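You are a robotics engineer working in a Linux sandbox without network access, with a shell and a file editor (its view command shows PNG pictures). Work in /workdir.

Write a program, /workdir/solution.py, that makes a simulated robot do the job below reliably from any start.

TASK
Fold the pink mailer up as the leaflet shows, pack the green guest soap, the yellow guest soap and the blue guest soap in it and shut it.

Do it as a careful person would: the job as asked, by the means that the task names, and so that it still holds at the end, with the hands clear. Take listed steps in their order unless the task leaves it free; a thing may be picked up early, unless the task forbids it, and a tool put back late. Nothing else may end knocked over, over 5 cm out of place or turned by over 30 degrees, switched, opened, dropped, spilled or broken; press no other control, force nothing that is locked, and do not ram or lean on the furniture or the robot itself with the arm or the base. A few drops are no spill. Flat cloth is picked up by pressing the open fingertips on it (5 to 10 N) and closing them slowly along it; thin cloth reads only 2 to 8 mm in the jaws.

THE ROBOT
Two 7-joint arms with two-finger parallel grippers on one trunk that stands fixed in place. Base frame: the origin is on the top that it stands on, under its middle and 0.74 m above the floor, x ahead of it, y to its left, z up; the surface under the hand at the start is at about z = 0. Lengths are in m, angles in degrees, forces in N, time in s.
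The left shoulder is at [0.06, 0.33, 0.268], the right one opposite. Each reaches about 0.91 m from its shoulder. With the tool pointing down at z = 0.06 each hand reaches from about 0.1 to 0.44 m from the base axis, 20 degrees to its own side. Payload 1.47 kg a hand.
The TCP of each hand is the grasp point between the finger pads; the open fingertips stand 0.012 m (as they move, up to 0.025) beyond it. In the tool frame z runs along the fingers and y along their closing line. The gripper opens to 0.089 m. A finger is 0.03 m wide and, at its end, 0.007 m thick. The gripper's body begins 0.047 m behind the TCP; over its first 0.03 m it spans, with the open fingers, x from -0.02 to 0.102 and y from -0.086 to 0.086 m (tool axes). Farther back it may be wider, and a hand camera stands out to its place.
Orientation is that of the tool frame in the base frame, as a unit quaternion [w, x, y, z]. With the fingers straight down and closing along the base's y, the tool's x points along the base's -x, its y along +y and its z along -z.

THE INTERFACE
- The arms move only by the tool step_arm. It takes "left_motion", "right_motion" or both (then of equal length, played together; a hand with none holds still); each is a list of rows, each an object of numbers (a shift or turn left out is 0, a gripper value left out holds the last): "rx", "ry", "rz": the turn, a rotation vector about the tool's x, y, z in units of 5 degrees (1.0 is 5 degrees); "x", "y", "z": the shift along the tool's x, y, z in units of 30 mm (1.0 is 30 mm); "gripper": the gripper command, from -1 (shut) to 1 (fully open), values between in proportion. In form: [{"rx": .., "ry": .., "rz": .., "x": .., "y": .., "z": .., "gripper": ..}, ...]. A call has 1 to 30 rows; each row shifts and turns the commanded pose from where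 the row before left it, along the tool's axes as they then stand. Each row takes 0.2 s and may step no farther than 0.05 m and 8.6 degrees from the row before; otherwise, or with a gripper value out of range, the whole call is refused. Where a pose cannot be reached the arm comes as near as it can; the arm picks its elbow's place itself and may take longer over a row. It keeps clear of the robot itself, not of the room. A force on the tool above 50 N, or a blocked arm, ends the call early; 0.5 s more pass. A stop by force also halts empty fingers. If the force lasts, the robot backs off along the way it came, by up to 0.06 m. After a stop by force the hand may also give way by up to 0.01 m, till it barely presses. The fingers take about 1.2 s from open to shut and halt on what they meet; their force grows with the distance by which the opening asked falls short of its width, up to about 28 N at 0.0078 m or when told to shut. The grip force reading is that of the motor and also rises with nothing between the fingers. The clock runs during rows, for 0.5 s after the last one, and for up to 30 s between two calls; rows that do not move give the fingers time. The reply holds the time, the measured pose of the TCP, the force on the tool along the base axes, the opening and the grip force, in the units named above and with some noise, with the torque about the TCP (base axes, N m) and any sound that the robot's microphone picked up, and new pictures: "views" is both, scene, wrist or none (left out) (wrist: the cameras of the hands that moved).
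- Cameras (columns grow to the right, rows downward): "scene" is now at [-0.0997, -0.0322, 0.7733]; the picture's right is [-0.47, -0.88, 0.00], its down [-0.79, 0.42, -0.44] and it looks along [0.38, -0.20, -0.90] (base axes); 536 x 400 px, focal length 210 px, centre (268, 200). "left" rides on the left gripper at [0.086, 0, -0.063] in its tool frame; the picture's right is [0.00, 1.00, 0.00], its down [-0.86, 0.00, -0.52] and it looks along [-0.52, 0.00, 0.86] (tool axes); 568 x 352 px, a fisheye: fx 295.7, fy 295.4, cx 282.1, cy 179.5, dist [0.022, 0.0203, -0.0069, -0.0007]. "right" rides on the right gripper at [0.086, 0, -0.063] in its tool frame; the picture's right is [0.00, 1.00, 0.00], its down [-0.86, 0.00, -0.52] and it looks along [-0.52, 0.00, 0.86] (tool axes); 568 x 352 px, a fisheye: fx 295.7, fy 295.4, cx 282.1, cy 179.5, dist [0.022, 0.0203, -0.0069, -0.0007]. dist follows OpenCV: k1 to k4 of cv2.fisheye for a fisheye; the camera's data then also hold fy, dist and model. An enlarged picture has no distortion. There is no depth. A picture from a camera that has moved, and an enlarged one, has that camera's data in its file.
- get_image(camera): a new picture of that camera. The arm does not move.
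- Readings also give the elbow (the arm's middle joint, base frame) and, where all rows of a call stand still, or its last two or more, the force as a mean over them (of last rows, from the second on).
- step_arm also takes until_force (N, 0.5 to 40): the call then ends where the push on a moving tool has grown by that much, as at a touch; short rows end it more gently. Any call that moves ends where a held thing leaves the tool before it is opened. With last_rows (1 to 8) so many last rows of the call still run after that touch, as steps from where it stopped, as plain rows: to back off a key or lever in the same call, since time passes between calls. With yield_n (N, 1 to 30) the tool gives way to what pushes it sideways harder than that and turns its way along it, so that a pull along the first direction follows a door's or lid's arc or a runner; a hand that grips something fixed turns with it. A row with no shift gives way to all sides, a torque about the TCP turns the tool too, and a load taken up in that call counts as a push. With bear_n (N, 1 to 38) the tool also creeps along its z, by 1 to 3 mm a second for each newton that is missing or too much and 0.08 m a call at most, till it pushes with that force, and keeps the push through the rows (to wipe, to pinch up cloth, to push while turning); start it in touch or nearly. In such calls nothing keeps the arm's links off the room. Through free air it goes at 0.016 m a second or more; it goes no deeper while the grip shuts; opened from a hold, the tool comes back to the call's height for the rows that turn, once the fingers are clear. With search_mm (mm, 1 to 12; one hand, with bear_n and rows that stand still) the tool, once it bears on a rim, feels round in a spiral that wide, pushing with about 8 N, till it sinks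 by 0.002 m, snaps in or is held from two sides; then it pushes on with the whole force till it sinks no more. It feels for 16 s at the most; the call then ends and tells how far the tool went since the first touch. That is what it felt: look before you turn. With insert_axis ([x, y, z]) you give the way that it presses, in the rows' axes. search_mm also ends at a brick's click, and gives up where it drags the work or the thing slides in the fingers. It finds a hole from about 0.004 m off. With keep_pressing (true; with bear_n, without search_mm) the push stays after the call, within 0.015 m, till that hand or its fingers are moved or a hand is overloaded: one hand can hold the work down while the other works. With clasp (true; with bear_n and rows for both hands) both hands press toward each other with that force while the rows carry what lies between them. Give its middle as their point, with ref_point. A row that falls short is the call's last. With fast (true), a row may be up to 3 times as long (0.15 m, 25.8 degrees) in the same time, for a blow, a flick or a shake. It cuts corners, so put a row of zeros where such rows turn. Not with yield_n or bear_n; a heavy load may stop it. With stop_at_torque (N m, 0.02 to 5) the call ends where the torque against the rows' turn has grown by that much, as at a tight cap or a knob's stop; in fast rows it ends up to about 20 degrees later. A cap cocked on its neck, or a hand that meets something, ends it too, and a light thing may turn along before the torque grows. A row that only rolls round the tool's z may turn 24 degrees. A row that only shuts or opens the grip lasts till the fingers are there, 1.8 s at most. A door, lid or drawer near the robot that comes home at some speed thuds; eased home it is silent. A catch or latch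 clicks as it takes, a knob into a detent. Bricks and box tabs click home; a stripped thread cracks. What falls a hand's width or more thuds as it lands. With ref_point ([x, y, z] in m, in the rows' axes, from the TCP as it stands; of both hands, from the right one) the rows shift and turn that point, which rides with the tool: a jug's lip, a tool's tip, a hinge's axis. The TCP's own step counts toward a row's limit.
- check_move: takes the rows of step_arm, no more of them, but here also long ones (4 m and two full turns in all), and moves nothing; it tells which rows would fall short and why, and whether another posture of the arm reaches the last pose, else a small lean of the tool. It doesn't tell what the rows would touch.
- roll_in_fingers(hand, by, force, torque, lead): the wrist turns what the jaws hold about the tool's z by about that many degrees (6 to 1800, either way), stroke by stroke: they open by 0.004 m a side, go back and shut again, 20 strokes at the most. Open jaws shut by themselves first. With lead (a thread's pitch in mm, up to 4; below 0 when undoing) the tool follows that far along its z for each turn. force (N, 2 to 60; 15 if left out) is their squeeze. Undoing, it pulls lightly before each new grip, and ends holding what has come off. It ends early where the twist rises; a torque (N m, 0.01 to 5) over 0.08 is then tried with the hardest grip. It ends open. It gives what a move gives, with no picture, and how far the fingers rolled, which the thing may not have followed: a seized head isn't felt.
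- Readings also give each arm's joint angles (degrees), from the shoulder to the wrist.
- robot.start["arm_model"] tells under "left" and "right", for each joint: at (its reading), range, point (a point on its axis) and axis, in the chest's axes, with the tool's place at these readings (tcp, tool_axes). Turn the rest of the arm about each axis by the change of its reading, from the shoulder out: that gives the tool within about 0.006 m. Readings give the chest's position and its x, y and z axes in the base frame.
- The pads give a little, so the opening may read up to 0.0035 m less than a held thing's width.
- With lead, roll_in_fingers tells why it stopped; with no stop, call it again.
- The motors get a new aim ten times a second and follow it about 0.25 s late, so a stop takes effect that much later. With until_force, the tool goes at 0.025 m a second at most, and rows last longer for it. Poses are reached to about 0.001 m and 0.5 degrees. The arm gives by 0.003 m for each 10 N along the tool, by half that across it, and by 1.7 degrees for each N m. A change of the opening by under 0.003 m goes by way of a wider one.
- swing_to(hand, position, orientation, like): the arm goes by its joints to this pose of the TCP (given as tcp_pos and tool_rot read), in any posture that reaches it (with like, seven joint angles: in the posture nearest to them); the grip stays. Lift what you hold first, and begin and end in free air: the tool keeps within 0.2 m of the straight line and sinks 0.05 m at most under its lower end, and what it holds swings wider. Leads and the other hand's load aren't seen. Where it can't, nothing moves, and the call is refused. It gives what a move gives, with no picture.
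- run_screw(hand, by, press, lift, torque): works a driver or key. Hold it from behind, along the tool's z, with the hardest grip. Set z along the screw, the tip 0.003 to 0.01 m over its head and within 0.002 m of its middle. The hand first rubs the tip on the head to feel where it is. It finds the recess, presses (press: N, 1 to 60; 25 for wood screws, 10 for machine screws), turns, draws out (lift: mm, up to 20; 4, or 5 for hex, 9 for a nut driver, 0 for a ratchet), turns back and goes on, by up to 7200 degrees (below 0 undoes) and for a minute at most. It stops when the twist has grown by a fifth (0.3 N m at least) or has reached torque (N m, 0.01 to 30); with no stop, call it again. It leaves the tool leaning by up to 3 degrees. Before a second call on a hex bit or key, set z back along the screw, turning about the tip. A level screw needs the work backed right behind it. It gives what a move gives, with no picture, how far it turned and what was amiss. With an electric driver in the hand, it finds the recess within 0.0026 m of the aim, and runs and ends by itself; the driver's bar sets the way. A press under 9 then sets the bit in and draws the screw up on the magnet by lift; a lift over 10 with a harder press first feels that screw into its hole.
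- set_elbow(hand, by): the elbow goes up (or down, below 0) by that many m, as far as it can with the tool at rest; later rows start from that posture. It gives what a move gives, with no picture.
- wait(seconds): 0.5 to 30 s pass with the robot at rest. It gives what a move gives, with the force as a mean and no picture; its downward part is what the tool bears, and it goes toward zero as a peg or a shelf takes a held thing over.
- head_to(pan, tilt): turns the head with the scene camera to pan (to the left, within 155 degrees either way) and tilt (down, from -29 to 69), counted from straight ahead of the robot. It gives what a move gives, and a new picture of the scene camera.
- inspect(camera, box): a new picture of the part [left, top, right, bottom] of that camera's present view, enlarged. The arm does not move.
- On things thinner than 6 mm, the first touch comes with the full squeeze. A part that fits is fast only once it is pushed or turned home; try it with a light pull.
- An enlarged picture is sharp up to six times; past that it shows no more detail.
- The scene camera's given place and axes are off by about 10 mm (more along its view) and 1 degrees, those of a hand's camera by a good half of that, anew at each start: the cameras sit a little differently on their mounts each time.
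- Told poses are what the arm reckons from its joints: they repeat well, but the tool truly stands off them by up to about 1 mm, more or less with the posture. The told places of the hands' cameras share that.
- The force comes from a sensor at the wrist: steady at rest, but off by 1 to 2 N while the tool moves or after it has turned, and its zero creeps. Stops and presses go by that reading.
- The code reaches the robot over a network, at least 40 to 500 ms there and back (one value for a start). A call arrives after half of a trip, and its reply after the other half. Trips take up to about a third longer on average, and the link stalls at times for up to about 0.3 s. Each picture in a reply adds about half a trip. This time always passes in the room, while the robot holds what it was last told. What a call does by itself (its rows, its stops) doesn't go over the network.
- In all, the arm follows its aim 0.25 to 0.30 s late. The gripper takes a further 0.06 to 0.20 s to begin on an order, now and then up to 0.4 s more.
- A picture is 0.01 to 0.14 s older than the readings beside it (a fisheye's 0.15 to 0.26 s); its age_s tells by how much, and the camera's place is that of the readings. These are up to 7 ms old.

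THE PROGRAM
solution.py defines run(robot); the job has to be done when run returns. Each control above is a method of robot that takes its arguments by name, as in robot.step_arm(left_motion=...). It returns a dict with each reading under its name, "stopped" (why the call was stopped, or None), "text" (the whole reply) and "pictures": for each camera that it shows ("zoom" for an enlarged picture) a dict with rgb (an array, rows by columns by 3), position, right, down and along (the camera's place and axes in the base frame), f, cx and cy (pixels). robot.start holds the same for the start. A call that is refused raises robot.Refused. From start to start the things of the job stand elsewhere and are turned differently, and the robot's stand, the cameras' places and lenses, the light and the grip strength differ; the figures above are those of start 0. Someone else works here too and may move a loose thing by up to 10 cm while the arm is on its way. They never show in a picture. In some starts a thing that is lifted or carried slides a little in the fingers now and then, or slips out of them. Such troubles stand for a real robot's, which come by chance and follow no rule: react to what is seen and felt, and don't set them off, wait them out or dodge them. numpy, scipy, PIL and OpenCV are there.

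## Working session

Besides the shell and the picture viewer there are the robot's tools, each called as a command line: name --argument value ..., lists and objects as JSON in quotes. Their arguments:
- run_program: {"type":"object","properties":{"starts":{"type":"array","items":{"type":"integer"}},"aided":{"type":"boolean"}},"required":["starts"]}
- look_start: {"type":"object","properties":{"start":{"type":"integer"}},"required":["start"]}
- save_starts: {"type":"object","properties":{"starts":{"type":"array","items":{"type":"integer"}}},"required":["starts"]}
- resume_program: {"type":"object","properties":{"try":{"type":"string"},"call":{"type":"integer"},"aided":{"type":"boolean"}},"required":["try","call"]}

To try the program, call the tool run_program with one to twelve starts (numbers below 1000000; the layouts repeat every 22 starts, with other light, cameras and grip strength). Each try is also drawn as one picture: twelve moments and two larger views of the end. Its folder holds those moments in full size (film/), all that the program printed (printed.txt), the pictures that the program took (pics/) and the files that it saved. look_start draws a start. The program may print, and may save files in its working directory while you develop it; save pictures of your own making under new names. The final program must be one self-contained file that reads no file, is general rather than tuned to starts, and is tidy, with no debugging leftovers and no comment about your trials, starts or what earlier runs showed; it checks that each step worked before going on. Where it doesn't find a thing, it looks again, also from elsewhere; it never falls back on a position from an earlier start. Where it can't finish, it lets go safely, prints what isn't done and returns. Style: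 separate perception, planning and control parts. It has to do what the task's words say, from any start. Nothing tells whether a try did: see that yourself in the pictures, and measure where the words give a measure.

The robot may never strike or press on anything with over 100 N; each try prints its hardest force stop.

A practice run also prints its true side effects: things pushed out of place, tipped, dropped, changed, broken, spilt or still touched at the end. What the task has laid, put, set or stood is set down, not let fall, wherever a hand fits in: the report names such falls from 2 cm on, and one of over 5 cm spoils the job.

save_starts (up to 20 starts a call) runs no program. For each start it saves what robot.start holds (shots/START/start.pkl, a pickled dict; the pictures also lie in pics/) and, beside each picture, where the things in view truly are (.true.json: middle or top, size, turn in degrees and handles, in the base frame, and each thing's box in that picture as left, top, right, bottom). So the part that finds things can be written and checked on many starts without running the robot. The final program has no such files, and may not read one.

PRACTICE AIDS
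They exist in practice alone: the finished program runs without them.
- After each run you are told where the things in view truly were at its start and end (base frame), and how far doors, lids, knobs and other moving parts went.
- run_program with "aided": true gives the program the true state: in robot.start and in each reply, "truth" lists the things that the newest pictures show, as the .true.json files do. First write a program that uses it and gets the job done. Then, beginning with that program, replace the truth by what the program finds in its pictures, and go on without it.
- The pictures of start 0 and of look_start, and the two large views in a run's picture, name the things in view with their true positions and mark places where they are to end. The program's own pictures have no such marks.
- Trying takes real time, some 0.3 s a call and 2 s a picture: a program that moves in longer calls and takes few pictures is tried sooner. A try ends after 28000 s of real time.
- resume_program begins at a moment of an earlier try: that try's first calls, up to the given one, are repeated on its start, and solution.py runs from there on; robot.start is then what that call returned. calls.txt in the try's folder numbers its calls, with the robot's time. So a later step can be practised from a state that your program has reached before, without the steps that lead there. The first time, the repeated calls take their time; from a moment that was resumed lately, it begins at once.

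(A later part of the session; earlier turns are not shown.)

```bash
cd /workdir && ls . src dev && wc src/*.py && cat src/a_base.py
```

```text
.:
__pycache__
dev
mont.py
pics
runs
shots
solution.py
src
start0

dev:
cam.py
ctl.py
dbg.py
lib0.py
mk.sh
model.py
off.py
p1.py
p2.py
p3.py
p4.py
plan0.py
pv.py
soapdev.py
t1.py

src:
a_base.py
b_perception.py
c_planning.py
d_control.py
e_job.py
  294  1585 12241 src/a_base.py
  329  1971 16787 src/b_perception.py
  486  3386 26342 src/c_planning.py
  150   823  7305 src/d_control.py
  414  1778 19293 src/e_job.py
 1673  9543 81968 total
"""Fold the pink mailer as its leaflet shows, pack the three guest soaps in it and shut it.

Lengths are in mm, angles in degrees and forces in N. The file has five parts: models, perception,
planning, control and the job itself.

A hand's pose is an array of seven numbers: the point between its fingertips (x, y, z), the bearing of its
camera, the lean of its wrist toward x and toward y, and the gap between its fingers.
"""
import itertools
import math
import re

import cv2
import numpy as np
from scipy import ndimage
from scipy.spatial.transform import Rotation

# ======================================================================================================
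# Models: geometry, the robot and the things
# ======================================================================================================

LEFT, RIGHT = -1, 1
NAME = {LEFT: "left", RIGHT: "right"}
WIDE = 88.8                                 # gap of the open fingers
PAD = 6.4                                   # thickness of a fingertip
BLADE = 15.0                                # half the width of a fingertip
TO_END, TO_MIDDLE, TO_FRONT = 0, 180, 270   # which way a hand's camera points over the mailer
POSTS = np.array([(0, 0), (60, 330), (60, -330)])   # the mast and the bases of the arms
SOAPS, SOAP_SIZE = ("green", "yellow", "blue"), np.array([70.0, 45.0, 20.0])


class Trouble(Exception):
    """A move did not go as planned."""


def sin(angle):
    return math.sin(math.radians(angle))


def cos(angle):
    return math.cos(math.radians(angle))


def wrap(angle):
    return (angle + 180) % 360 - 180


def bearing(vector):
    return math.degrees(math.atan2(vector[1], vector[0]))


def spin(angle):
    return np.array([[cos(angle), -sin(angle)], [sin(angle), cos(angle)]])


def turn(rotation_vector):
    return Rotation.from_rotvec(np.radians(rotation_vector)).as_matrix()


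def shifted(pose, xy=(0, 0), z=0):
    return pose + np.array([xy[0], xy[1], z, 0, 0, 0, 0])


def at_height(pose, z):
    return shifted(pose, z=z - pose[2])


def with_gap(pose, gap):
    return np.append(pose[:6], gap)


def finger_reach(gap):
    """How far the fingertips stand beyond the TCP."""
    return float(np.interp(gap, [0, 20, 40, 60, 75, WIDE], [24.5, 25.3, 24.3, 21.2, 17.4, 12.3]))


def tool_axes(pose):
    c, s = cos(pose[3]), sin(pose[3])
    return turn([-pose[5], pose[4], 0]) @ np.array([[c, s, 0], [s, -c, 0], [0, 0, -1]])


def tcp_of(pose):
    axes = tool_axes(pose)
    return pose[:3] - axes[:, 2] * finger_reach(pose[6]), axes


def pose_change(a, b):
    change = b - a
    change[3] = wrap(change[3])
    return change


def steps_needed(a, b, pace, turn_pace=7):
    change = pose_change(a, b)
    return max(1, math.ceil(np.linalg.norm(change[:3]) / pace), math.ceil(np.linalg.norm(change[3:6]) / turn_pace))


def between(a, b, steps):
    """Even steps from pose a to pose b; the fingers go to their new gap at once."""
    return [with_gap(b - pose_change(a, b) * (1 - k / steps), b[6]) for k in range(1, steps + 1)]


def sampled(path, pace, turn_pace):
    legs = [between(a, b, steps_needed(a, b, pace, turn_pace)) for a, b in zip(path, path[1:])]
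    return sum(legs, [path[0]])


def block_points(*limits):
    """A grid of points through a block, given the low and high end along each axis."""
    lines = [np.linspace(low, high, 2 + int((high - low) / 22)) for low, high in limits]
    return np.stack(np.meshgrid(*lines), -1).reshape(-1, len(limits))


HAND_SHAPES = {}


def hand_points(pose):
    """Points that fill the hand: fingers, knuckles, body, plug and camera."""
    gap = round(pose[6])
    if gap not in HAND_SHAPES:
        half, body = gap / 2, 47.5 + finger_reach(gap)
        points = np.vstack([
            block_points((-BLADE, BLADE), (half, half + PAD), (0, 41)),
            block_points((-8, 8), (half + PAD, half + 13.4), (10, 41)),
            block_points((-14, 14), (half, half + 26), (50, 60)),
            block_points((-7, 7), (40, 50 + 0.39 * gap), (58 + 0.15 * gap, 72 + 0.15 * gap)),
            block_points((-23, 23), (0, 48), (body, body + 30)),
            block_points((-30, 30), (0, 46), (body + 30, body + 75)),
            block_points((-32, 32), (0, 32), (body + 75, body + 220)),
            block_points((-53, -30), (0, 13), (body + 29, body + 75)),
            block_points((30, 80), (0, 10), (body + 45, body + 70)),
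            block_points((72, 103), (0, 12), (body + 13, body + 50))])
        HAND_SHAPES[gap] = np.vstack([points * [1, 1, -1], points * [1, -1, -1]])
    return pose[:3] + HAND_SHAPES[gap] @ tool_axes(pose).T


class Frame:
    """A place and a turn on the table."""

    def __init__(self, x, y, yaw):
        self.xy, self.yaw = np.array([x, y], float), float(yaw)

    def way(self, X, Y):
        return spin(self.yaw) @ [X, Y]

    def point(self, X, Y, z=0):
        return np.append(self.xy + self.way(X, Y), z)

    def placed(self, points):
        return np.concatenate([points[..., :2] @ spin(self.yaw).T + self.xy, points[..., 2:]], -1)

    def local(self, points):
        return np.concatenate([(points[..., :2] - self.xy) @ spin(self.yaw), points[..., 2:]], -1)

    def toward(self, other, part):
        return Frame(*(self.xy + (other.xy - self.xy) * part), self.yaw + wrap(other.yaw - self.yaw) * part)

    def off(self, other, radius=150):
        """How far a point at that radius may lie from where the other frame would put it."""
        return np.linalg.norm(self.xy - other.xy) + radius * abs(math.radians(wrap(self.yaw - other.yaw)))

    def pose(self, side, X, Y, z, camera, out=0, back=0, gap=0, at=(0, 0, 0)):
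        """A pose as for the right hand, mirrored for the left one; `at` is the point of the fingers that is meant."""
        pose = np.array([*self.point(side * X, Y, z), self.yaw + 90 + side * (camera - 90),
                         *self.way(side * out, back), gap])
        if any(at):
            pose[:3] -= tool_axes(pose) @ [at[0], side * at[1], at[2]]
        return pose


def mailer_panels():
    """The flat blank: each panel's parent, a point of its crease, the way to its free edge, and its outline.

    X runs along the box toward the right arm, and Y from the middle of the bottom toward the lid.
    """
    def across(half):
        return half + [(-x, y) for x, y in half[::-1]]

    def along(half):
        return half + [(x, -y) for x, y in half[::-1]]

    panels = {
        "bottom": (None, (0, 0), (0, 1), across([(103.2, -51.5), (103.2, 51.5)])),
        "front": ("bottom", (0, -51.5), (0, -1),
                  across([(100, -51.5), (100, -104.5), (11, -104.5), (8, -97), (3, -94)])),
        "back": ("bottom", (0, 51.5), (0, 1), across([(100, 51.5), (100, 104.5)])),
        "lid": ("back", (0, 104.5), (0, 1), across([(92, 104.5), (92, 204.3)])),
        "tuck": ("lid", (0, 204.3), (0, 1), across([(87.5, 204.3), (86.7, 232), (84.5, 240), (78.5, 247), (69, 250)])),
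    }
    ear = [(100, 54.7), (143.5, 54.7), (147, 58), (147, 87.8), (123, 100.7), (100, 102.7)]
    wing = [(92, 107), (103, 110), (114, 118), (126, 131), (135.7, 148), (135.7, 182), (92, 197)]
    for side in NAME:
        for name, parent, outline in (
                ("front ear", "front", [(x, -y) for x, y in ear]),
                ("back ear", "back", ear),
                ("wing", "lid", wing),
                ("outer", "bottom", along([(103.2, 53), (156.2, 53)])),
                ("top", ("outer", side), along([(156.2, 48.7), (163.2, 48.5)])),
                ("inner", ("top", side), along([(163.2, 48.5), (214.2, 47), (214.2, 10), (217, 8.5)]))):
            panels[name, side] = (parent, (side * outline[0][0], 0), (side, 0), [(side * x, y) for x, y in outline])
    return {name: (parent, crease, out, np.array(outline, float))
            for name, (parent, crease, out, outline) in panels.items()}


PANELS = mailer_panels()
HALF_CARD = 1.5


def outline_distance(points, outline):
    """How far flat points lie outside an outline; below zero inside it."""
    sides = np.roll(outline, -1, 0) - outline
    to = points[:, None, :2] - outline
    along = np.clip((to * sides).sum(2) / (sides * sides).sum(1), 0, 1)
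    distance = np.linalg.norm(to - along[..., None] * sides, axis=2).min(1)
    cross = sides[:, 0] * to[..., 1] - sides[:, 1] * to[..., 0]
    crossings = ((to[..., 1] < 0) != (to[..., 1] < sides[:, 1])) & (cross * sides[:, 1] > 0)
    return np.where(crossings.sum(1) % 2, -distance, distance)


class Mailer(Frame):
    """Where the mailer lies and how far each of its creases is folded."""

    def __init__(self, x, y, yaw, folds=()):
        super().__init__(x, y, yaw)
        self.folds = {**dict.fromkeys(PANELS, 0.0), **dict(folds)}

    def panel_frames(self):
        """For each panel, the turn and shift that take a point (X, Y, 0) of the flat blank to the base frame."""
        frames = {None: (turn([0, 0, self.yaw]), self.point(0, 0, HALF_CARD))}
        folds = turn([np.array([out[1], -out[0], 0]) * self.folds[name] for name, (_, _, out, _) in PANELS.items()])
        for fold, (name, (parent, crease, _, _)) in zip(folds, PANELS.items()):
            axes, origin = frames[parent]
            crease = np.append(crease, 0)
            frames[name] = axes @ fold, origin + axes @ (crease - fold @ crease)
        del frames[None]
        return frames

    def distance(self, points):
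        """How near the points come to the card."""
        gaps = []
        for name, (axes, origin) in self.panel_frames().items():
            flat = (points - origin) @ axes
            beside = np.maximum(outline_distance(flat, PANELS[name][3]), 0)
            gaps.append(np.hypot(beside, np.maximum(abs(flat[:, 2]) - HALF_CARD, 0)))
        return np.min(gaps, 0)


def soap_distance(soap, points):
    beyond = abs(soap.local(points) - [0, 0, SOAP_SIZE[2] / 2]) - SOAP_SIZE / 2
    return np.linalg.norm(np.maximum(beyond, 0), axis=-1)


class Arm:
    """The kinematics of one arm."""

    def __init__(self, model, chest):
        self.at, self.limits = np.array(model["at"]), np.array(model["range"])
        self.points = (np.array(model["point"]) + chest) * 1000
        self.axes = np.array(model["axis"]) / np.linalg.norm(model["axis"], axis=1)[:, None]
        self.tcp = (np.array(model["tcp"]) + chest) * 1000
        self.tool = np.array(model["tool_axes"]).T
        self.base = self.points[0, :2]

    def forward(self, joints):
        """The TCP, the tool's axes, and a point and the direction of each joint's axis."""
        axes, origin, points, directions = np.eye(3), np.zeros(3), [], []
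        for point, axis, step in zip(self.points, self.axes, turn(self.axes * (joints - self.at)[:, None])):
            points.append(axes @ point + origin)
            directions.append(axes @ axis)
            origin, axes = origin + axes @ (point - step @ point), axes @ step
        return axes @ self.tcp + origin, axes @ self.tool, np.array(points), np.array(directions)

    def follow(self, joints, pose, swivel=None):
        """The joint angles that reach a pose with the least motion, or None; `swivel` is a wish for the third."""
        goal, axes = tcp_of(pose)
        for _ in range(40):
            tcp, tool, points, directions = self.forward(joints)
            miss = np.append((goal - tcp) / 300, Rotation.from_matrix(axes @ tool.T).as_rotvec())
            jacobian = np.vstack([np.cross(directions, tcp - points).T / 300, directions.T])
            inverse = jacobian.T @ np.linalg.inv(jacobian @ jacobian.T + 1e-4 * np.eye(6))
            step = np.degrees(inverse @ miss)
            if swivel is not None:
                step += (np.eye(7) - inverse @ jacobian)[2] * (swivel - joints[2])
            size = np.abs(step).max()
            joints = joints + step * 15 / max(size, 15)
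            if size < 1:
                return joints
        return None

    def posture(self, pose, swivel):
        sense, heading = self.axes[0, 2], bearing(pose[:2] + 4 * pose[4:6] - self.base)
        guess = np.array([sense * heading, -25, 0, 145, 0, 50, sense * wrap(heading - pose[3])])
        joints = self.follow(guess, pose, swivel)
        return None if joints is None else np.append(joints[:6], wrap(joints[6]))
```

```bash
cd /workdir && cat src/c_planning.py
```

```text
# ======================================================================================================
# Planning: the strokes that fold the card, where to work, and how the arms get there
# ======================================================================================================
# Card springs back by about two fifths of a fold, so each crease is bent well past where it is to stay.

CRUISE = 250                                # height of the fingertips between jobs, above the standing lid
AHEAD = Frame(0, 0, -90)                    # the mailer is worked on with its lid away from the robot
LOOKOUT = (240, 305, 330, 90, 12, -5)
OUTLOOKS = ((330, 300, 330, 90, -20, 0), (130, 260, 290, 10, 0, 0), (200, 310, 250, 250, 12, 10), LOOKOUT)
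SLOTS, SLOT_Y = (-56, 56, 0), 4


def sweep(start, end, step):
    return np.linspace(start, end, 1 + max(1, math.ceil(abs(end - start) / step)))


def card_point(folds, panel, X, Y, inward=0):
    """Where a point of the flat blank gets to in the mailer's frame, and the way its panel faces."""
    axes, origin = Mailer(0, 0, 0, folds).panel_frames()[panel]
    return axes @ [X, Y, inward] + origin, axes[:, 2]


def lid_slope(folds):
    return folds["back"] + folds["lid"]


def tuck_slope(folds):
    return lid_slope(folds) + folds["tuck"]


def lid_chord(folds):
    """The slope of the line from the back crease to the end of the tuck."""
    return bearing(card_point(folds, "tuck", 0, 250)[0][1:] - [51.5, HALF_CARD])


def finger_behind(mailer, side, contact, camera, out=0, back=0):
    """The pose in which shut fingertips touch a panel's outer face."""
    point, inward = contact
    pose = mailer.pose(side, *point, camera, out, back)
    outward, axes = -np.append(mailer.way(side * inward[0], inward[1]), inward[2]), tool_axes(pose)
    pose[:3] += outward * (BLADE * abs(outward @ axes[:, 0]) + PAD * abs(outward @ axes[:, 1]))
    return pose


def lid_finger(mailer, side, X, radius, slope, drop=0, lean=0):
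    """A fingertip behind the lid, placed by its distance and slope from the back crease."""
    return mailer.pose(side, X, 51.5 + radius * cos(slope), radius * sin(slope) - drop, TO_FRONT, back=lean,
                       at=(BLADE + 1, 0, 0))


def loosen_lid(mailer, side, bearing_pose):
    """From a fingertip that bears on the tuck's end, up by friction and down again: that leaves the end raised."""
    _, Y, z = mailer.local(bearing_pose[:3])
    radius = Y - 51.5 - BLADE - 1.5
    slopes = [0.5, 1, 2, 3, *sweep(4, 30, 2), 25, 22, 18, 14]
    return ([lid_finger(mailer, side, 0, radius - 2 * (slope / 24) ** 2, slope, -z) for slope in slopes]
            + [lid_finger(mailer, side, 0, 198, 10), lid_finger(mailer, side, 0, 204, 6)])


def raise_lid(mailer, side):
    """From under the raised end of the tuck, up to a right angle and back."""
    def finger(radius, slope):
        drop = np.interp(slope, [2.5, 15, 50, 70], [7, 11, 5, 9])
        return lid_finger(mailer, side, 30, radius, slope, drop, min(22, (slope - 2.5) * 2.5))

    return ([finger(204, 2.5), finger(199, 2.5)] + [finger(194, slope) for slope in sweep(2.5, 95, 3.5)]
            + [finger(195, slope) for slope in sweep(85, 50, 9)] + [finger(212, 50), finger(255, 60)])


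def stand_lid(mailer, side, top):
    """Pushes the leaning lid forward to the slope `top`."""
    rest = min(lid_chord(mailer.folds), 85)
    return [lid_finger(mailer, side, -30, 200, rest - 6, 10)] + [
        lid_finger(mailer, side, -30, np.interp(slope, [90, 140], [186, 163]), slope) for slope in sweep(rest, top, 5)]


def overfold_back(mailer, side):
    """Lays the lid forward, slides down its back and bends the back wall itself, which spares the lid's crease."""
    return stand_lid(mailer, side, 140) + [lid_finger(mailer, side, -30, radius, slope, -HALF_CARD) for radius, slope in (
        (140, 138), (120, 137), (100, 136), (82, 134), (65, 131), (48, 128), (48, 134), (48, 140), (48, 146), (48, 150))]


class Edge:
    """The free edge of a flat flap, as the fingers that pry it up meet it."""

    def __init__(self, mailer, side, crease, out, along, length, gap):
        self.upright, self.length = mailer.pose(side, *crease, 0, TO_FRONT, gap=gap), length
        self.depth, self.span = (PAD, 2 * BLADE) if out[0] else (BLADE, gap + 2 * PAD)
        self.out, self.along = (np.append(mailer.way(side * X, Y), 0) for X, Y in (out, along))

    def pose(self, fold, push, corner=1, below=0, twist=5, roll=0, lean=0):
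        """One corner of the fingertips, `push` into the edge and `below` it."""
        aside = self.along * corner * self.span / 2
        pose = self.upright.copy()
        pose[3:6] += [twist * np.cross(self.out, self.along)[2], *(self.out * lean - self.along * roll)[:2]]
        out, up = spin(fold) @ [self.length, -HALF_CARD] + spin(-lean) @ [0, -below] + [-push, HALF_CARD]
        turned = tool_axes(pose) @ tool_axes(self.upright).T
        pose[:3] += self.out * out + aside + [0, 0, up] - turned @ (aside - self.out * self.depth)
        return pose

    def pry(self, push, harder, top, rise=7):
        """One corner lifts the edge by friction; the other stays low, takes it over and carries it up."""
        first, roll = (math.degrees(math.asin(ratio)) for ratio in (rise / self.length, (rise - 0.5) / self.span))
        path = [self.pose(first * k, push + harder * min(1, 2 * k), roll=roll * k) for k in np.linspace(0.1, 1, 7)]
        push += harder
        path += [self.pose(first, push, twist=twist, roll=roll) for twist in (2, 0)]
        return path + [self.pose(first + (top - first) * k, push * np.interp(k, [0.4, 1], [1, 0.6]), -1, rise - 0.5, -3,
                                 roll * max(0, 1 - 2 * k), 8 * min(1, 2.5 * k)) for k in np.linspace(0, 1, 16) ** 1.15]

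    def follow(self, folds, pushes):
        return [self.pose(fold, push, -1, 7, 0) for fold, push in np.broadcast(folds, pushes)]


def front_edge(mailer, side):
    return Edge(mailer, side, (74, -51.5), (0, -1), (1, 0), 53, 28)


def side_edge(mailer, side):
    return Edge(mailer, side, (103.2, 29), (1, 0), (0, 1), 111, 0)


def front_finger(mailer, side, fold, clear=-2):
    below = np.interp(fold, [60, 90], [18, 8])
    _, Y, z = card_point({"front": fold}, "front", 0, -104.5 + below * (fold >= 90), -HALF_CARD)[0]
    return mailer.pose(side, 70, Y - BLADE - clear, max(2.5, z - below * (fold < 90)), TO_FRONT)


def fold_front(mailer, side, top):
    rest = min(mailer.folds["front"], 75)
    return [front_finger(mailer, side, rest, 8)] + [front_finger(mailer, side, fold) for fold in sweep(rest, top, 6)]


def leave_front(mailer, side, top):
    return [front_finger(mailer, side, fold, 0) for fold in sweep(top - 8, 70, 12)] + [
        at_height(front_finger(mailer, side, 70, 0), 75)]


def ear_finger(mailer, side, wall, fold, clear=0, radius=36, camera=TO_FRONT, out=0, back=0):
    ear, sense = (wall + " ear", RIGHT), PANELS[wall][2][1]
    Y = sense * (51.5 + np.interp(fold, [70, 130], [22, 15 if wall == "back" else 8]))
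    contact = card_point({wall: 87, ear: fold}, ear, 100 + radius, Y, -HALF_CARD - clear)
    return finger_behind(mailer, side, contact, camera, out, back)


def fold_back_ear(mailer, side):
    """The way in and the way out. A first stroke from under the wing brings the ear to where a finger fits behind it."""
    def slanted(fold, clear=0):
        return ear_finger(mailer, side, "back", fold, clear, 42, 210, 38, 8)

    def upright(fold, clear=0):
        return ear_finger(mailer, side, "back", fold, clear, np.interp(fold, [35, 90], [50, 36]),
                          back=np.interp(fold, [35, 90, 158], [-22, -18, -22]))

    tail = -50 * tool_axes(slanted(0))[:, 2]
    first = [shifted(slanted(-12, 6), tail, tail[2]), slanted(-12, 6), *map(slanted, sweep(-4, 64, 8)), slanted(64, 8)]
    round_it = [mailer.pose(side, 165, *values) for values in (
        (5, 40, 210, 35, 8), (5, 60, 225, 10, 5), (5, 60, 250, 0, 0), (15, 40, TO_FRONT, 0, -22))]
    return (first + round_it + [upright(32, 7), *map(upright, sweep(32, 172, 7))],
            [*map(upright, sweep(160, 100, 12)), upright(92, 12), mailer.pose(side, 125, 0, 90, TO_FRONT, back=-15)])


def fold_front_ear(mailer, side):
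    def finger(fold, clear=0):
        return ear_finger(mailer, side, "front", fold, clear)

    return ([at_height(finger(-20, 8), 90), finger(-20, 8), *map(finger, sweep(-10, 172, 7))],
            [*map(finger, sweep(160, 100, 12)), finger(92, 12), mailer.pose(side, 125, -15, 90, TO_FRONT)])


def side_grip(mailer, side, X, z, gap):
    return mailer.pose(side, X, -24, z, TO_FRONT, gap=gap)


def roll_side(mailer, side):
    """The outer finger stands the side flap up and rolls it over the ears; the inner one then hooks it down."""
    outer, top, inner = (("outer", RIGHT), ("top", RIGHT), ("inner", RIGHT))
    gap, rest = 54, min(mailer.folds["outer", side], 80)

    def finger(folds, X, clear=0, below=0):
        X, _, z = card_point(folds, inner, X, 0, -HALF_CARD)[0]
        return side_grip(mailer, side, X + clear + gap / 2 + PAD, z - below, gap)

    return ([finger({outer: rest}, 214.2, 12, 8)] + [finger({outer: fold}, 214.2, 0, 8) for fold in sweep(rest, 90, 6)]
            + [finger({outer: 90, top: bend / 2, inner: bend / 2}, 200 + bend / 8) for bend in sweep(10, 90, 8)]
            + [side_grip(mailer, side, 82, z, gap) for z in (54, 48, 42)])


def pinch_side(mailer, side):
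    """Goes down astride the rolled flap and shuts low on it, which stands the inner wall upright."""
    return [side_grip(mailer, side, *values) for values in (
        (86.5, 41, 54), (86.5, 40, 38), (86.5, 7, 38), (92, 7, 38), (92, 7, 26), (96, 7, 26), (96, 7, 18),
        (100, 7, 18), (100, 7, 0))]


def tuck_grip(mailer, side, X, gap, above=0, depth=25, **folds):
    folds = {**mailer.folds, **folds}
    _, Y, z = card_point(folds, "tuck", 0, 204.3 + depth + above)[0]
    return mailer.pose(side, X, Y, z, TO_MIDDLE, back=90 - tuck_slope(folds), gap=gap)


def clasp_finger(mailer, side, clear):
    """A finger beside the tuck's edge: on the table while the lid is low, else hanging past it."""
    _, Y, z = card_point(mailer.folds, "tuck", 0, 223)[0]
    thickness = np.interp(z, [7, 11], [PAD, 13.4])
    return mailer.pose(side, 87.5 + thickness + clear, Y + 7 * sin(tuck_slope(mailer.folds)), max(0, z - 26), TO_FRONT)


def fold_wing(mailer, side):
    def finger(fold, clear=0):
        wing = ("wing", RIGHT)
        contact = card_point({**mailer.folds, wing: fold}, wing, 129, 170.5, -HALF_CARD - clear)
        return finger_behind(mailer, side, contact, TO_FRONT, np.interp(fold, [90, 140], [15, 0]),
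                             np.interp(fold, [20, 80], [0, -15]))

    return ([finger(-8, 8), *map(finger, sweep(0, 163, 7))],
            [*map(finger, sweep(151, 91, 12)), finger(80, 12), shifted(finger(80, 12), z=60)])


def tuck_finger(mailer, side, lid, tuck):
    """A fingertip on the tuck's edge, or on its back once it points downward."""
    folds = {**mailer.folds, "lid": lid, "tuck": tuck}
    on_edge = tuck_slope(folds) < 195
    _, Y, z = card_point(folds, "tuck", 0, 250 if on_edge else 235, -HALF_CARD)[0]
    return mailer.pose(side, -25, Y, z, TO_FRONT, back=np.interp(tuck_slope(folds), [200, 240], [-15, 0]),
                       at=(0 if on_edge else -BLADE, 0, 0))


def steer_tuck(mailer, side, stages):
    """Comes down on the tuck and takes lid and tuck through pairs of folds."""
    stages = [(mailer.folds["lid"], mailer.folds["tuck"])] + stages
    path = [tuck_finger(mailer, side, *folds) for a, b in zip(stages, stages[1:]) for folds in np.linspace(a, b, 9)]
    return [shifted(path[0], z=10)] + path


def lower_lid(mailer, side, slope):
    """Comes down on the lid and turns it to that slope."""
    def finger(lid, clear=0):
        _, Y, z = card_point({**mailer.folds, "lid": lid}, "lid", 0, 192.5, -HALF_CARD - clear)[0]
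        return mailer.pose(side, -25, Y, z, TO_FRONT, at=(BLADE, 0, 0))

    return [finger(mailer.folds["lid"], 10), *map(finger, sweep(mailer.folds["lid"], slope - mailer.folds["back"], 2.5))]


def is_packed(mailer, soap):
    corners = mailer.local(soap.placed(block_points((-35, 35), (-22.5, 22.5))))
    return (abs(corners - [0, SLOT_Y]) <= [86, 42]).all()


class Push:
    """A fingertip pushing square on one edge of the flat blank, which slides and turns before it."""

    MIDDLE, SPREAD = np.array([0, 52]), 125     # the blank's centre of weight, and its mean distance from there
    TRAVELS = np.arange(0, 241, 30)

    def __init__(self, point, way):
        self.point, self.way = np.array(point, float), np.array(way, float)
        arm = self.point - self.MIDDLE
        curvature = (arm[0] * way[1] - arm[1] * way[0]) / self.SPREAD ** 2
        pivot = self.MIDDLE + spin(90) @ way / curvature
        turns = np.degrees(self.TRAVELS / np.linalg.norm(self.point - pivot)) * np.sign(curvature)
        self.stages = [Frame(*(pivot - spin(angle) @ pivot), angle) for angle in turns]

    def after(self, frame, stage):
        return Frame(*frame.point(*self.stages[stage].xy)[:2], frame.yaw + self.stages[stage].yaw)

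    def finger(self, frame, camera, clear=0):
        spot = self.point - self.way * (PAD + clear)
        return frame.pose(RIGHT, *spot, 0, bearing(self.way) + camera)


PUSHES = [Push((side * X, Y), (side * way_X, way_Y)) for side in NAME for X, Y, way_X, way_Y in (
    (190, 47.7, 0, -1), (190, -47.7, 0, 1), (87.2, 224, -1, 0), (147, -76, -1, 0), (135.7, 165, -1, 0),
    (214.2, -30, -1, 0), (214.2, 30, -1, 0), (50, 250, 0, -1), (75, -104.5, 0, 1))]
BLANK_RIM = np.array([(*push.point, 0) for push in PUSHES] + [
    (side * X, Y, 0) for side in NAME for X, Y in ((214, 47), (214, -47), (80, 246), (123, -101), (147, 85))])


class Grasp:
    """One hand's hold on a soap: `quarter` turns from along it, and a lean toward the hand's camera."""

    def __init__(self, side, quarter, lean):
        self.side, self.quarter, self.lean = side, quarter, lean
        self.width = SOAP_SIZE[1 - quarter % 2]
        self.open, self.tight = min(WIDE, self.width + 21), self.width - 8

    def pose(self, soap, lift, gap):
        along = Frame(*soap.xy, soap.yaw + 90 * self.quarter)
        return along.pose(RIGHT, 8 * np.sign(self.lean) * (abs(self.lean) < 20), 0,
                          lift + 6 + BLADE * abs(sin(self.lean)), TO_END, self.lean, gap=gap)


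class Planner:
    """Chooses places, grasps and postures that keep the arms clear of the room and of the things."""

    def __init__(self, start):
        self.arms = {side: Arm(start["arm_model"][NAME[side]], np.array(start["chest position"])) for side in NAME}
        self.low, self.high = np.array([-260.0, -425]), np.array([590.0, 425])
        self.scene, self.lead, self.stations = None, LEFT, {}

    def lay_out(self, scene):
        """Sets where the mailer lies for each stage. The lead hand is the one with more of the table beside it."""
        table, self.scene = scene.table, scene
        self.low[1], self.high[1] = min(-425, table.low[1] - 15), max(425, table.high[1] + 15)
        self.lead = LEFT if table.high[1] > -table.low[1] else RIGHT
        aside, edge = -self.lead, table.high[0]
        flat = min(100, table.free_ahead(5 * aside, 45) - 292, table.free_ahead(-10 * aside, 90) - 260)
        if edge < flat + 265:
            flat = max(flat, edge - 175)
        x = min(255, edge - 45)
        self.stations = {name: Frame(X, Y * aside, AHEAD.yaw) for name, (X, Y) in {
            "flat": (flat, -10), "lid": (min(190, table.free_ahead(100 * aside, 120) - 178), 100),
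            "front": (min(240, x), 15), -self.lead: (x, 55), self.lead: (x, -55), "shut": (min(245, x), 130)}.items()}

    def leeway(self, side, joints):
        """How far a posture is from the joints' ends, from the mast, and from where walls may stand."""
        if joints is None:
            return -math.inf
        arm = self.arms[side]
        _, _, points, axes = arm.forward(joints)
        links = np.array([points[2], points[3] + 50 * axes[3], points[3] - 50 * axes[3],
                          points[4] + 30 * axes[5], points[4] - 30 * axes[5], points[6]])[:, :2]
        room = min((links - self.low).min(), (self.high - links).min(), np.linalg.norm(links, axis=1).min() - 15) - 50
        return min(room, 4 * (joints - arm.limits[:, 0] - 1).min(), 4 * (arm.limits[:, 1] - joints - 1).min())

    def rehearse(self, side, path):
        """The posture above a path's start from which the arm follows it best, and its least leeway on the way."""
        arm, best = self.arms[side], (-math.inf, None)
        ends = [at_height(pose, max(CRUISE, pose[2])) for pose in (path[0], path[-1])]
        poses = sampled([ends[0], *path, ends[1]], 60, 25)
        for swivel in (20, 0, 40, 60, -20):
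            joints = first = arm.posture(poses[0], swivel)
            least = self.leeway(side, joints)
            for pose in poses:
                if least <= best[0]:
                    break
                joints = arm.follow(joints, pose)
                least = min(least, self.leeway(side, joints))
            if least > best[0]:
                best = least, first
            if least > 20:
                break
        return best

    def is_free(self, side, path, margin=4):
        points = np.vstack([hand_points(pose) for pose in sampled([at_height(path[0], CRUISE), *path], 40, 20)])
        room = min(self.scene.room_around(points).min(), self.scene.to_soaps(points).min())
        return room > margin and self.rehearse(side, path)[0] > 0

    def slide(self, station):
        """The mailer at stages along its way to a station."""
        mailer = self.scene.mailer
        stages = [mailer.toward(station, part) for part in np.linspace(0, 1, 7)]
        return [Mailer(*stage.xy, stage.yaw, mailer.folds) for stage in stages]

    def can_clasp(self, station):
        """Whether two fingers can take the flat blank by its tuck, neither of them coming in over the table's edge."""
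        table = self.scene.table
        for side in NAME:
            path = [clasp_finger(stage, side, 8) for stage in self.slide(station)]
            inset = table.at(table.inset, path)
            if inset[0] < -5 and inset.max() > max(inset[0], -38) + 1 or not self.is_free(side, path):
                return False
        return abs(wrap(self.scene.mailer.yaw - station.yaw)) < 45

    def next_push(self, station):
        """The hand and the path for the first of the few pushes that bring the blank nearest to a station."""
        table, goal = self.scene.table, station.point(*Push.MIDDLE)
        swept = np.array([[stage.placed(np.vstack([[*push.point, 90], [*Push.MIDDLE, 0], BLANK_RIM]))
                           for stage in push.stages] for push in PUSHES])

        def cost(frame):
            away = np.linalg.norm(frame.point(*Push.MIDDLE) - goal)
            return 3 * max(0, abs(wrap(frame.yaw - station.yaw)) - 12) + max(0, away - 40)

        def options(frame):
            points = frame.placed(swept)
            finger, middle, rim = points[:, :, 0], points[:, :, 1], points[:, :, 2:]
            room = np.minimum(table.at(table.to_thing, rim), self.scene.to_soaps(rim)).min(2)
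            good = ((room > np.minimum(15, room[:, :1] - 1)) & (table.at(table.inset, middle) > 70)
                    & (table.at(table.inset, finger) > 5) & (self.scene.room_around(finger * [1, 1, 0]) > 60))
            for side, arm in self.arms.items():
                reach = np.linalg.norm(finger[..., :2] - arm.base, axis=2)
                fits = good & (reach > 240) & (reach < 600) & ((finger[..., 0] > 140) | (side * finger[..., 1] < -90))
                for number, stage in np.argwhere(np.cumprod(fits, 1)[:, 1:]):
                    yield side, PUSHES[number], stage + 1

        beam, plans = [(self.scene.mailer, None)], []
        for depth in range(6):
            reached = {}
            for frame, first in beam:
                for option in options(frame):
                    after = option[1].after(frame, option[2])
                    reached.setdefault((*(after.xy // 30), after.yaw // 10), (after, first or option))
            beam = sorted(reached.values(), key=lambda plan: cost(plan[0]))[:60]
            plans += [(cost(frame) + 25 * depth, first) for frame, first in beam]
        for side, push, stages in dict.fromkeys(first for _, first in sorted(plans, key=lambda plan: plan[0])):
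            for camera in (90, -90):
                path = [push.finger(push.after(self.scene.mailer, stage), camera) for stage in range(stages + 1)]
                path.insert(0, push.finger(self.scene.mailer, camera, 7))
                if self.is_free(side, path):
                    return side, path
        raise Trouble("there is no room to turn the blank")

    def in_the_way(self, soap):
        """Whether a soap lies where the unfolded mailer will be or pass."""
        points = soap.placed(block_points((-35, 35), (-22.5, 22.5), (0, 0)))
        places = [self.stations[name] for name in ("lid", "front", LEFT, RIGHT)]
        if lid_slope(self.scene.mailer.folds) < 30:
            places += self.slide(self.stations["flat"])
        return Mailer(0, 0, 0).distance(np.vstack([place.local(points) for place in places])).min() < 28

    def _passes(self, colour, grasp, stages, gap):
        """Whether hand and soap keep clear through the stages, each a place of the soap and its lift."""
        scene = self.scene
        hand = np.vstack([hand_points(grasp.pose(soap, lift, gap)) for soap, lift in stages])
        load = [soap.placed(block_points((-35, 35), (-22.5, 22.5), (lift, lift + 20))) for soap, lift in stages if lift > 9]
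        points = np.vstack([hand, *load])
        near = points[(np.linalg.norm(points[:, :2] - scene.mailer.xy, axis=1) < 280) & (points[:, 2] < 210)]
        return (scene.room_around(points).min() > 8 and scene.to_soaps(points, colour).min() > 2
                and scene.mailer.distance(near).min(initial=9) > 2.5)

    def grasps(self, colour, soap, quarters, leans):
        sides = sorted(NAME, key=lambda side: np.linalg.norm(soap.xy - self.arms[side].base))
        for side, lean, quarter in itertools.product(sides, leans, quarters):
            grasp = Grasp(side, quarter, lean)
            for grasp.open in (grasp.open, grasp.width + 9):
                if self._passes(colour, grasp, [(soap, 0), (soap, 9)], grasp.open):
                    if self.rehearse(side, [grasp.pose(soap, 0, grasp.open)])[0] > 0:
                        yield grasp
                    break

    def route(self, colour, grasp, ending):
        """The lowest clear way for a soap, round the arm's base and then through the stages of `ending`."""
        soap, goal, base = self.scene.soaps[colour], ending[0][0], self.arms[grasp.side].base
        headings = np.array([bearing(frame.xy - base) for frame in (soap, goal)])
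        radii = [np.linalg.norm(frame.xy - base) for frame in (soap, goal)]
        twists = wrap(np.array([soap.yaw, goal.yaw]) + 90 * grasp.quarter - headings) - 90 * grasp.quarter
        parts = np.linspace(0, 1, 8 + int(np.ptp(headings) / 8))
        for lift, middle, late in itertools.product((28, 75, 220), (np.mean(radii), 215, 290), (1, 2.5, 0.4)):
            stages = []
            for part in parts:
                heading, radius = np.interp(part, [0, 1], headings), np.interp(part, [0, 0.3, 0.7, 1], [
                    radii[0], middle, middle, radii[1]])
                place = Frame(*(base + spin(heading)[:, 0] * radius), heading + np.interp(part ** late, [0, 1], twists))
                by_wall = self.scene.mailer.distance(np.array([[*place.xy, 56]]))[0] < 70 and ending[0][1] > 50
                stages.append((place, max(lift, ending[0][1] * by_wall)))
            stages = [(soap, 0)] + stages + ending
            path = [grasp.pose(place, height, grasp.tight) for place, height in stages]
            if self.rehearse(grasp.side, path)[0] > 0 and self._passes(colour, grasp, stages[1:-1], grasp.width):
                return path
        return None

    def packing(self, colour):
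        """A grasp and a path that take a soap to a free place in the box, or None."""
        mailer, soaps = self.scene.mailer, self.scene.soaps
        others = [mailer.local(soap.xy)[0] for name, soap in soaps.items() if name != colour and is_packed(mailer, soap)]
        X = max(SLOTS, key=lambda slot: min([abs(slot - other) for other in others] + [45]))
        for grasp in self.grasps(colour, soaps[colour], (0, 2), (15,)):
            ending = [(Frame(*mailer.point(X, Y)[:2], mailer.yaw - 90 - 90 * grasp.quarter), lift)
                      for Y, lift in ((-30, 64), (SLOT_Y - 2, 64), (SLOT_Y, 3))]
            path = self.route(colour, grasp, ending)
            if path:
                return grasp, path
        return None

    def parking(self, colour):
        """A grasp and a path that set a soap aside, lying so that it can be packed from there."""
        table, soap = self.scene.table, self.scene.soaps[colour]
        for grasp in self.grasps(colour, soap, (0, 2, 1, 3), (0, 15, -15, 30, -30, -42)):
            base = self.arms[grasp.side].base
            spots = [Frame(*(base + spin(heading)[:, 0] * radius), heading - 180 * (grasp.quarter > 1))
                     for radius in (180, 210, 250, 290, 330) for heading in range(-100, 101, 5)]
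            spots = [spot for spot in spots if table.at(table.inset, spot.xy) > 38
                     and table.at(table.to_thing, spot.xy) > 65 and self.scene.to_soaps(spot.point(0, 0), colour) > 50]
            spots.sort(key=lambda spot: np.linalg.norm(spot.xy - soap.xy))
            good = (spot for spot in spots if not self.in_the_way(Frame(*(spot.xy * 0.97), spot.yaw))
                    and self._passes(colour, grasp, [(spot, 0)], grasp.width + 12)
                    and self.rehearse(grasp.side, [grasp.pose(spot, 0, grasp.open)])[0] > 0
                    and any(self.grasps(colour, spot, (0, 2), (15,))))
            for spot in itertools.islice(good, 3):
                path = self.route(colour, grasp, [(spot, 28), (spot, 0)])
                if path:
                    return grasp, path
        raise Trouble(f"there is no way to move the {colour} soap")
```

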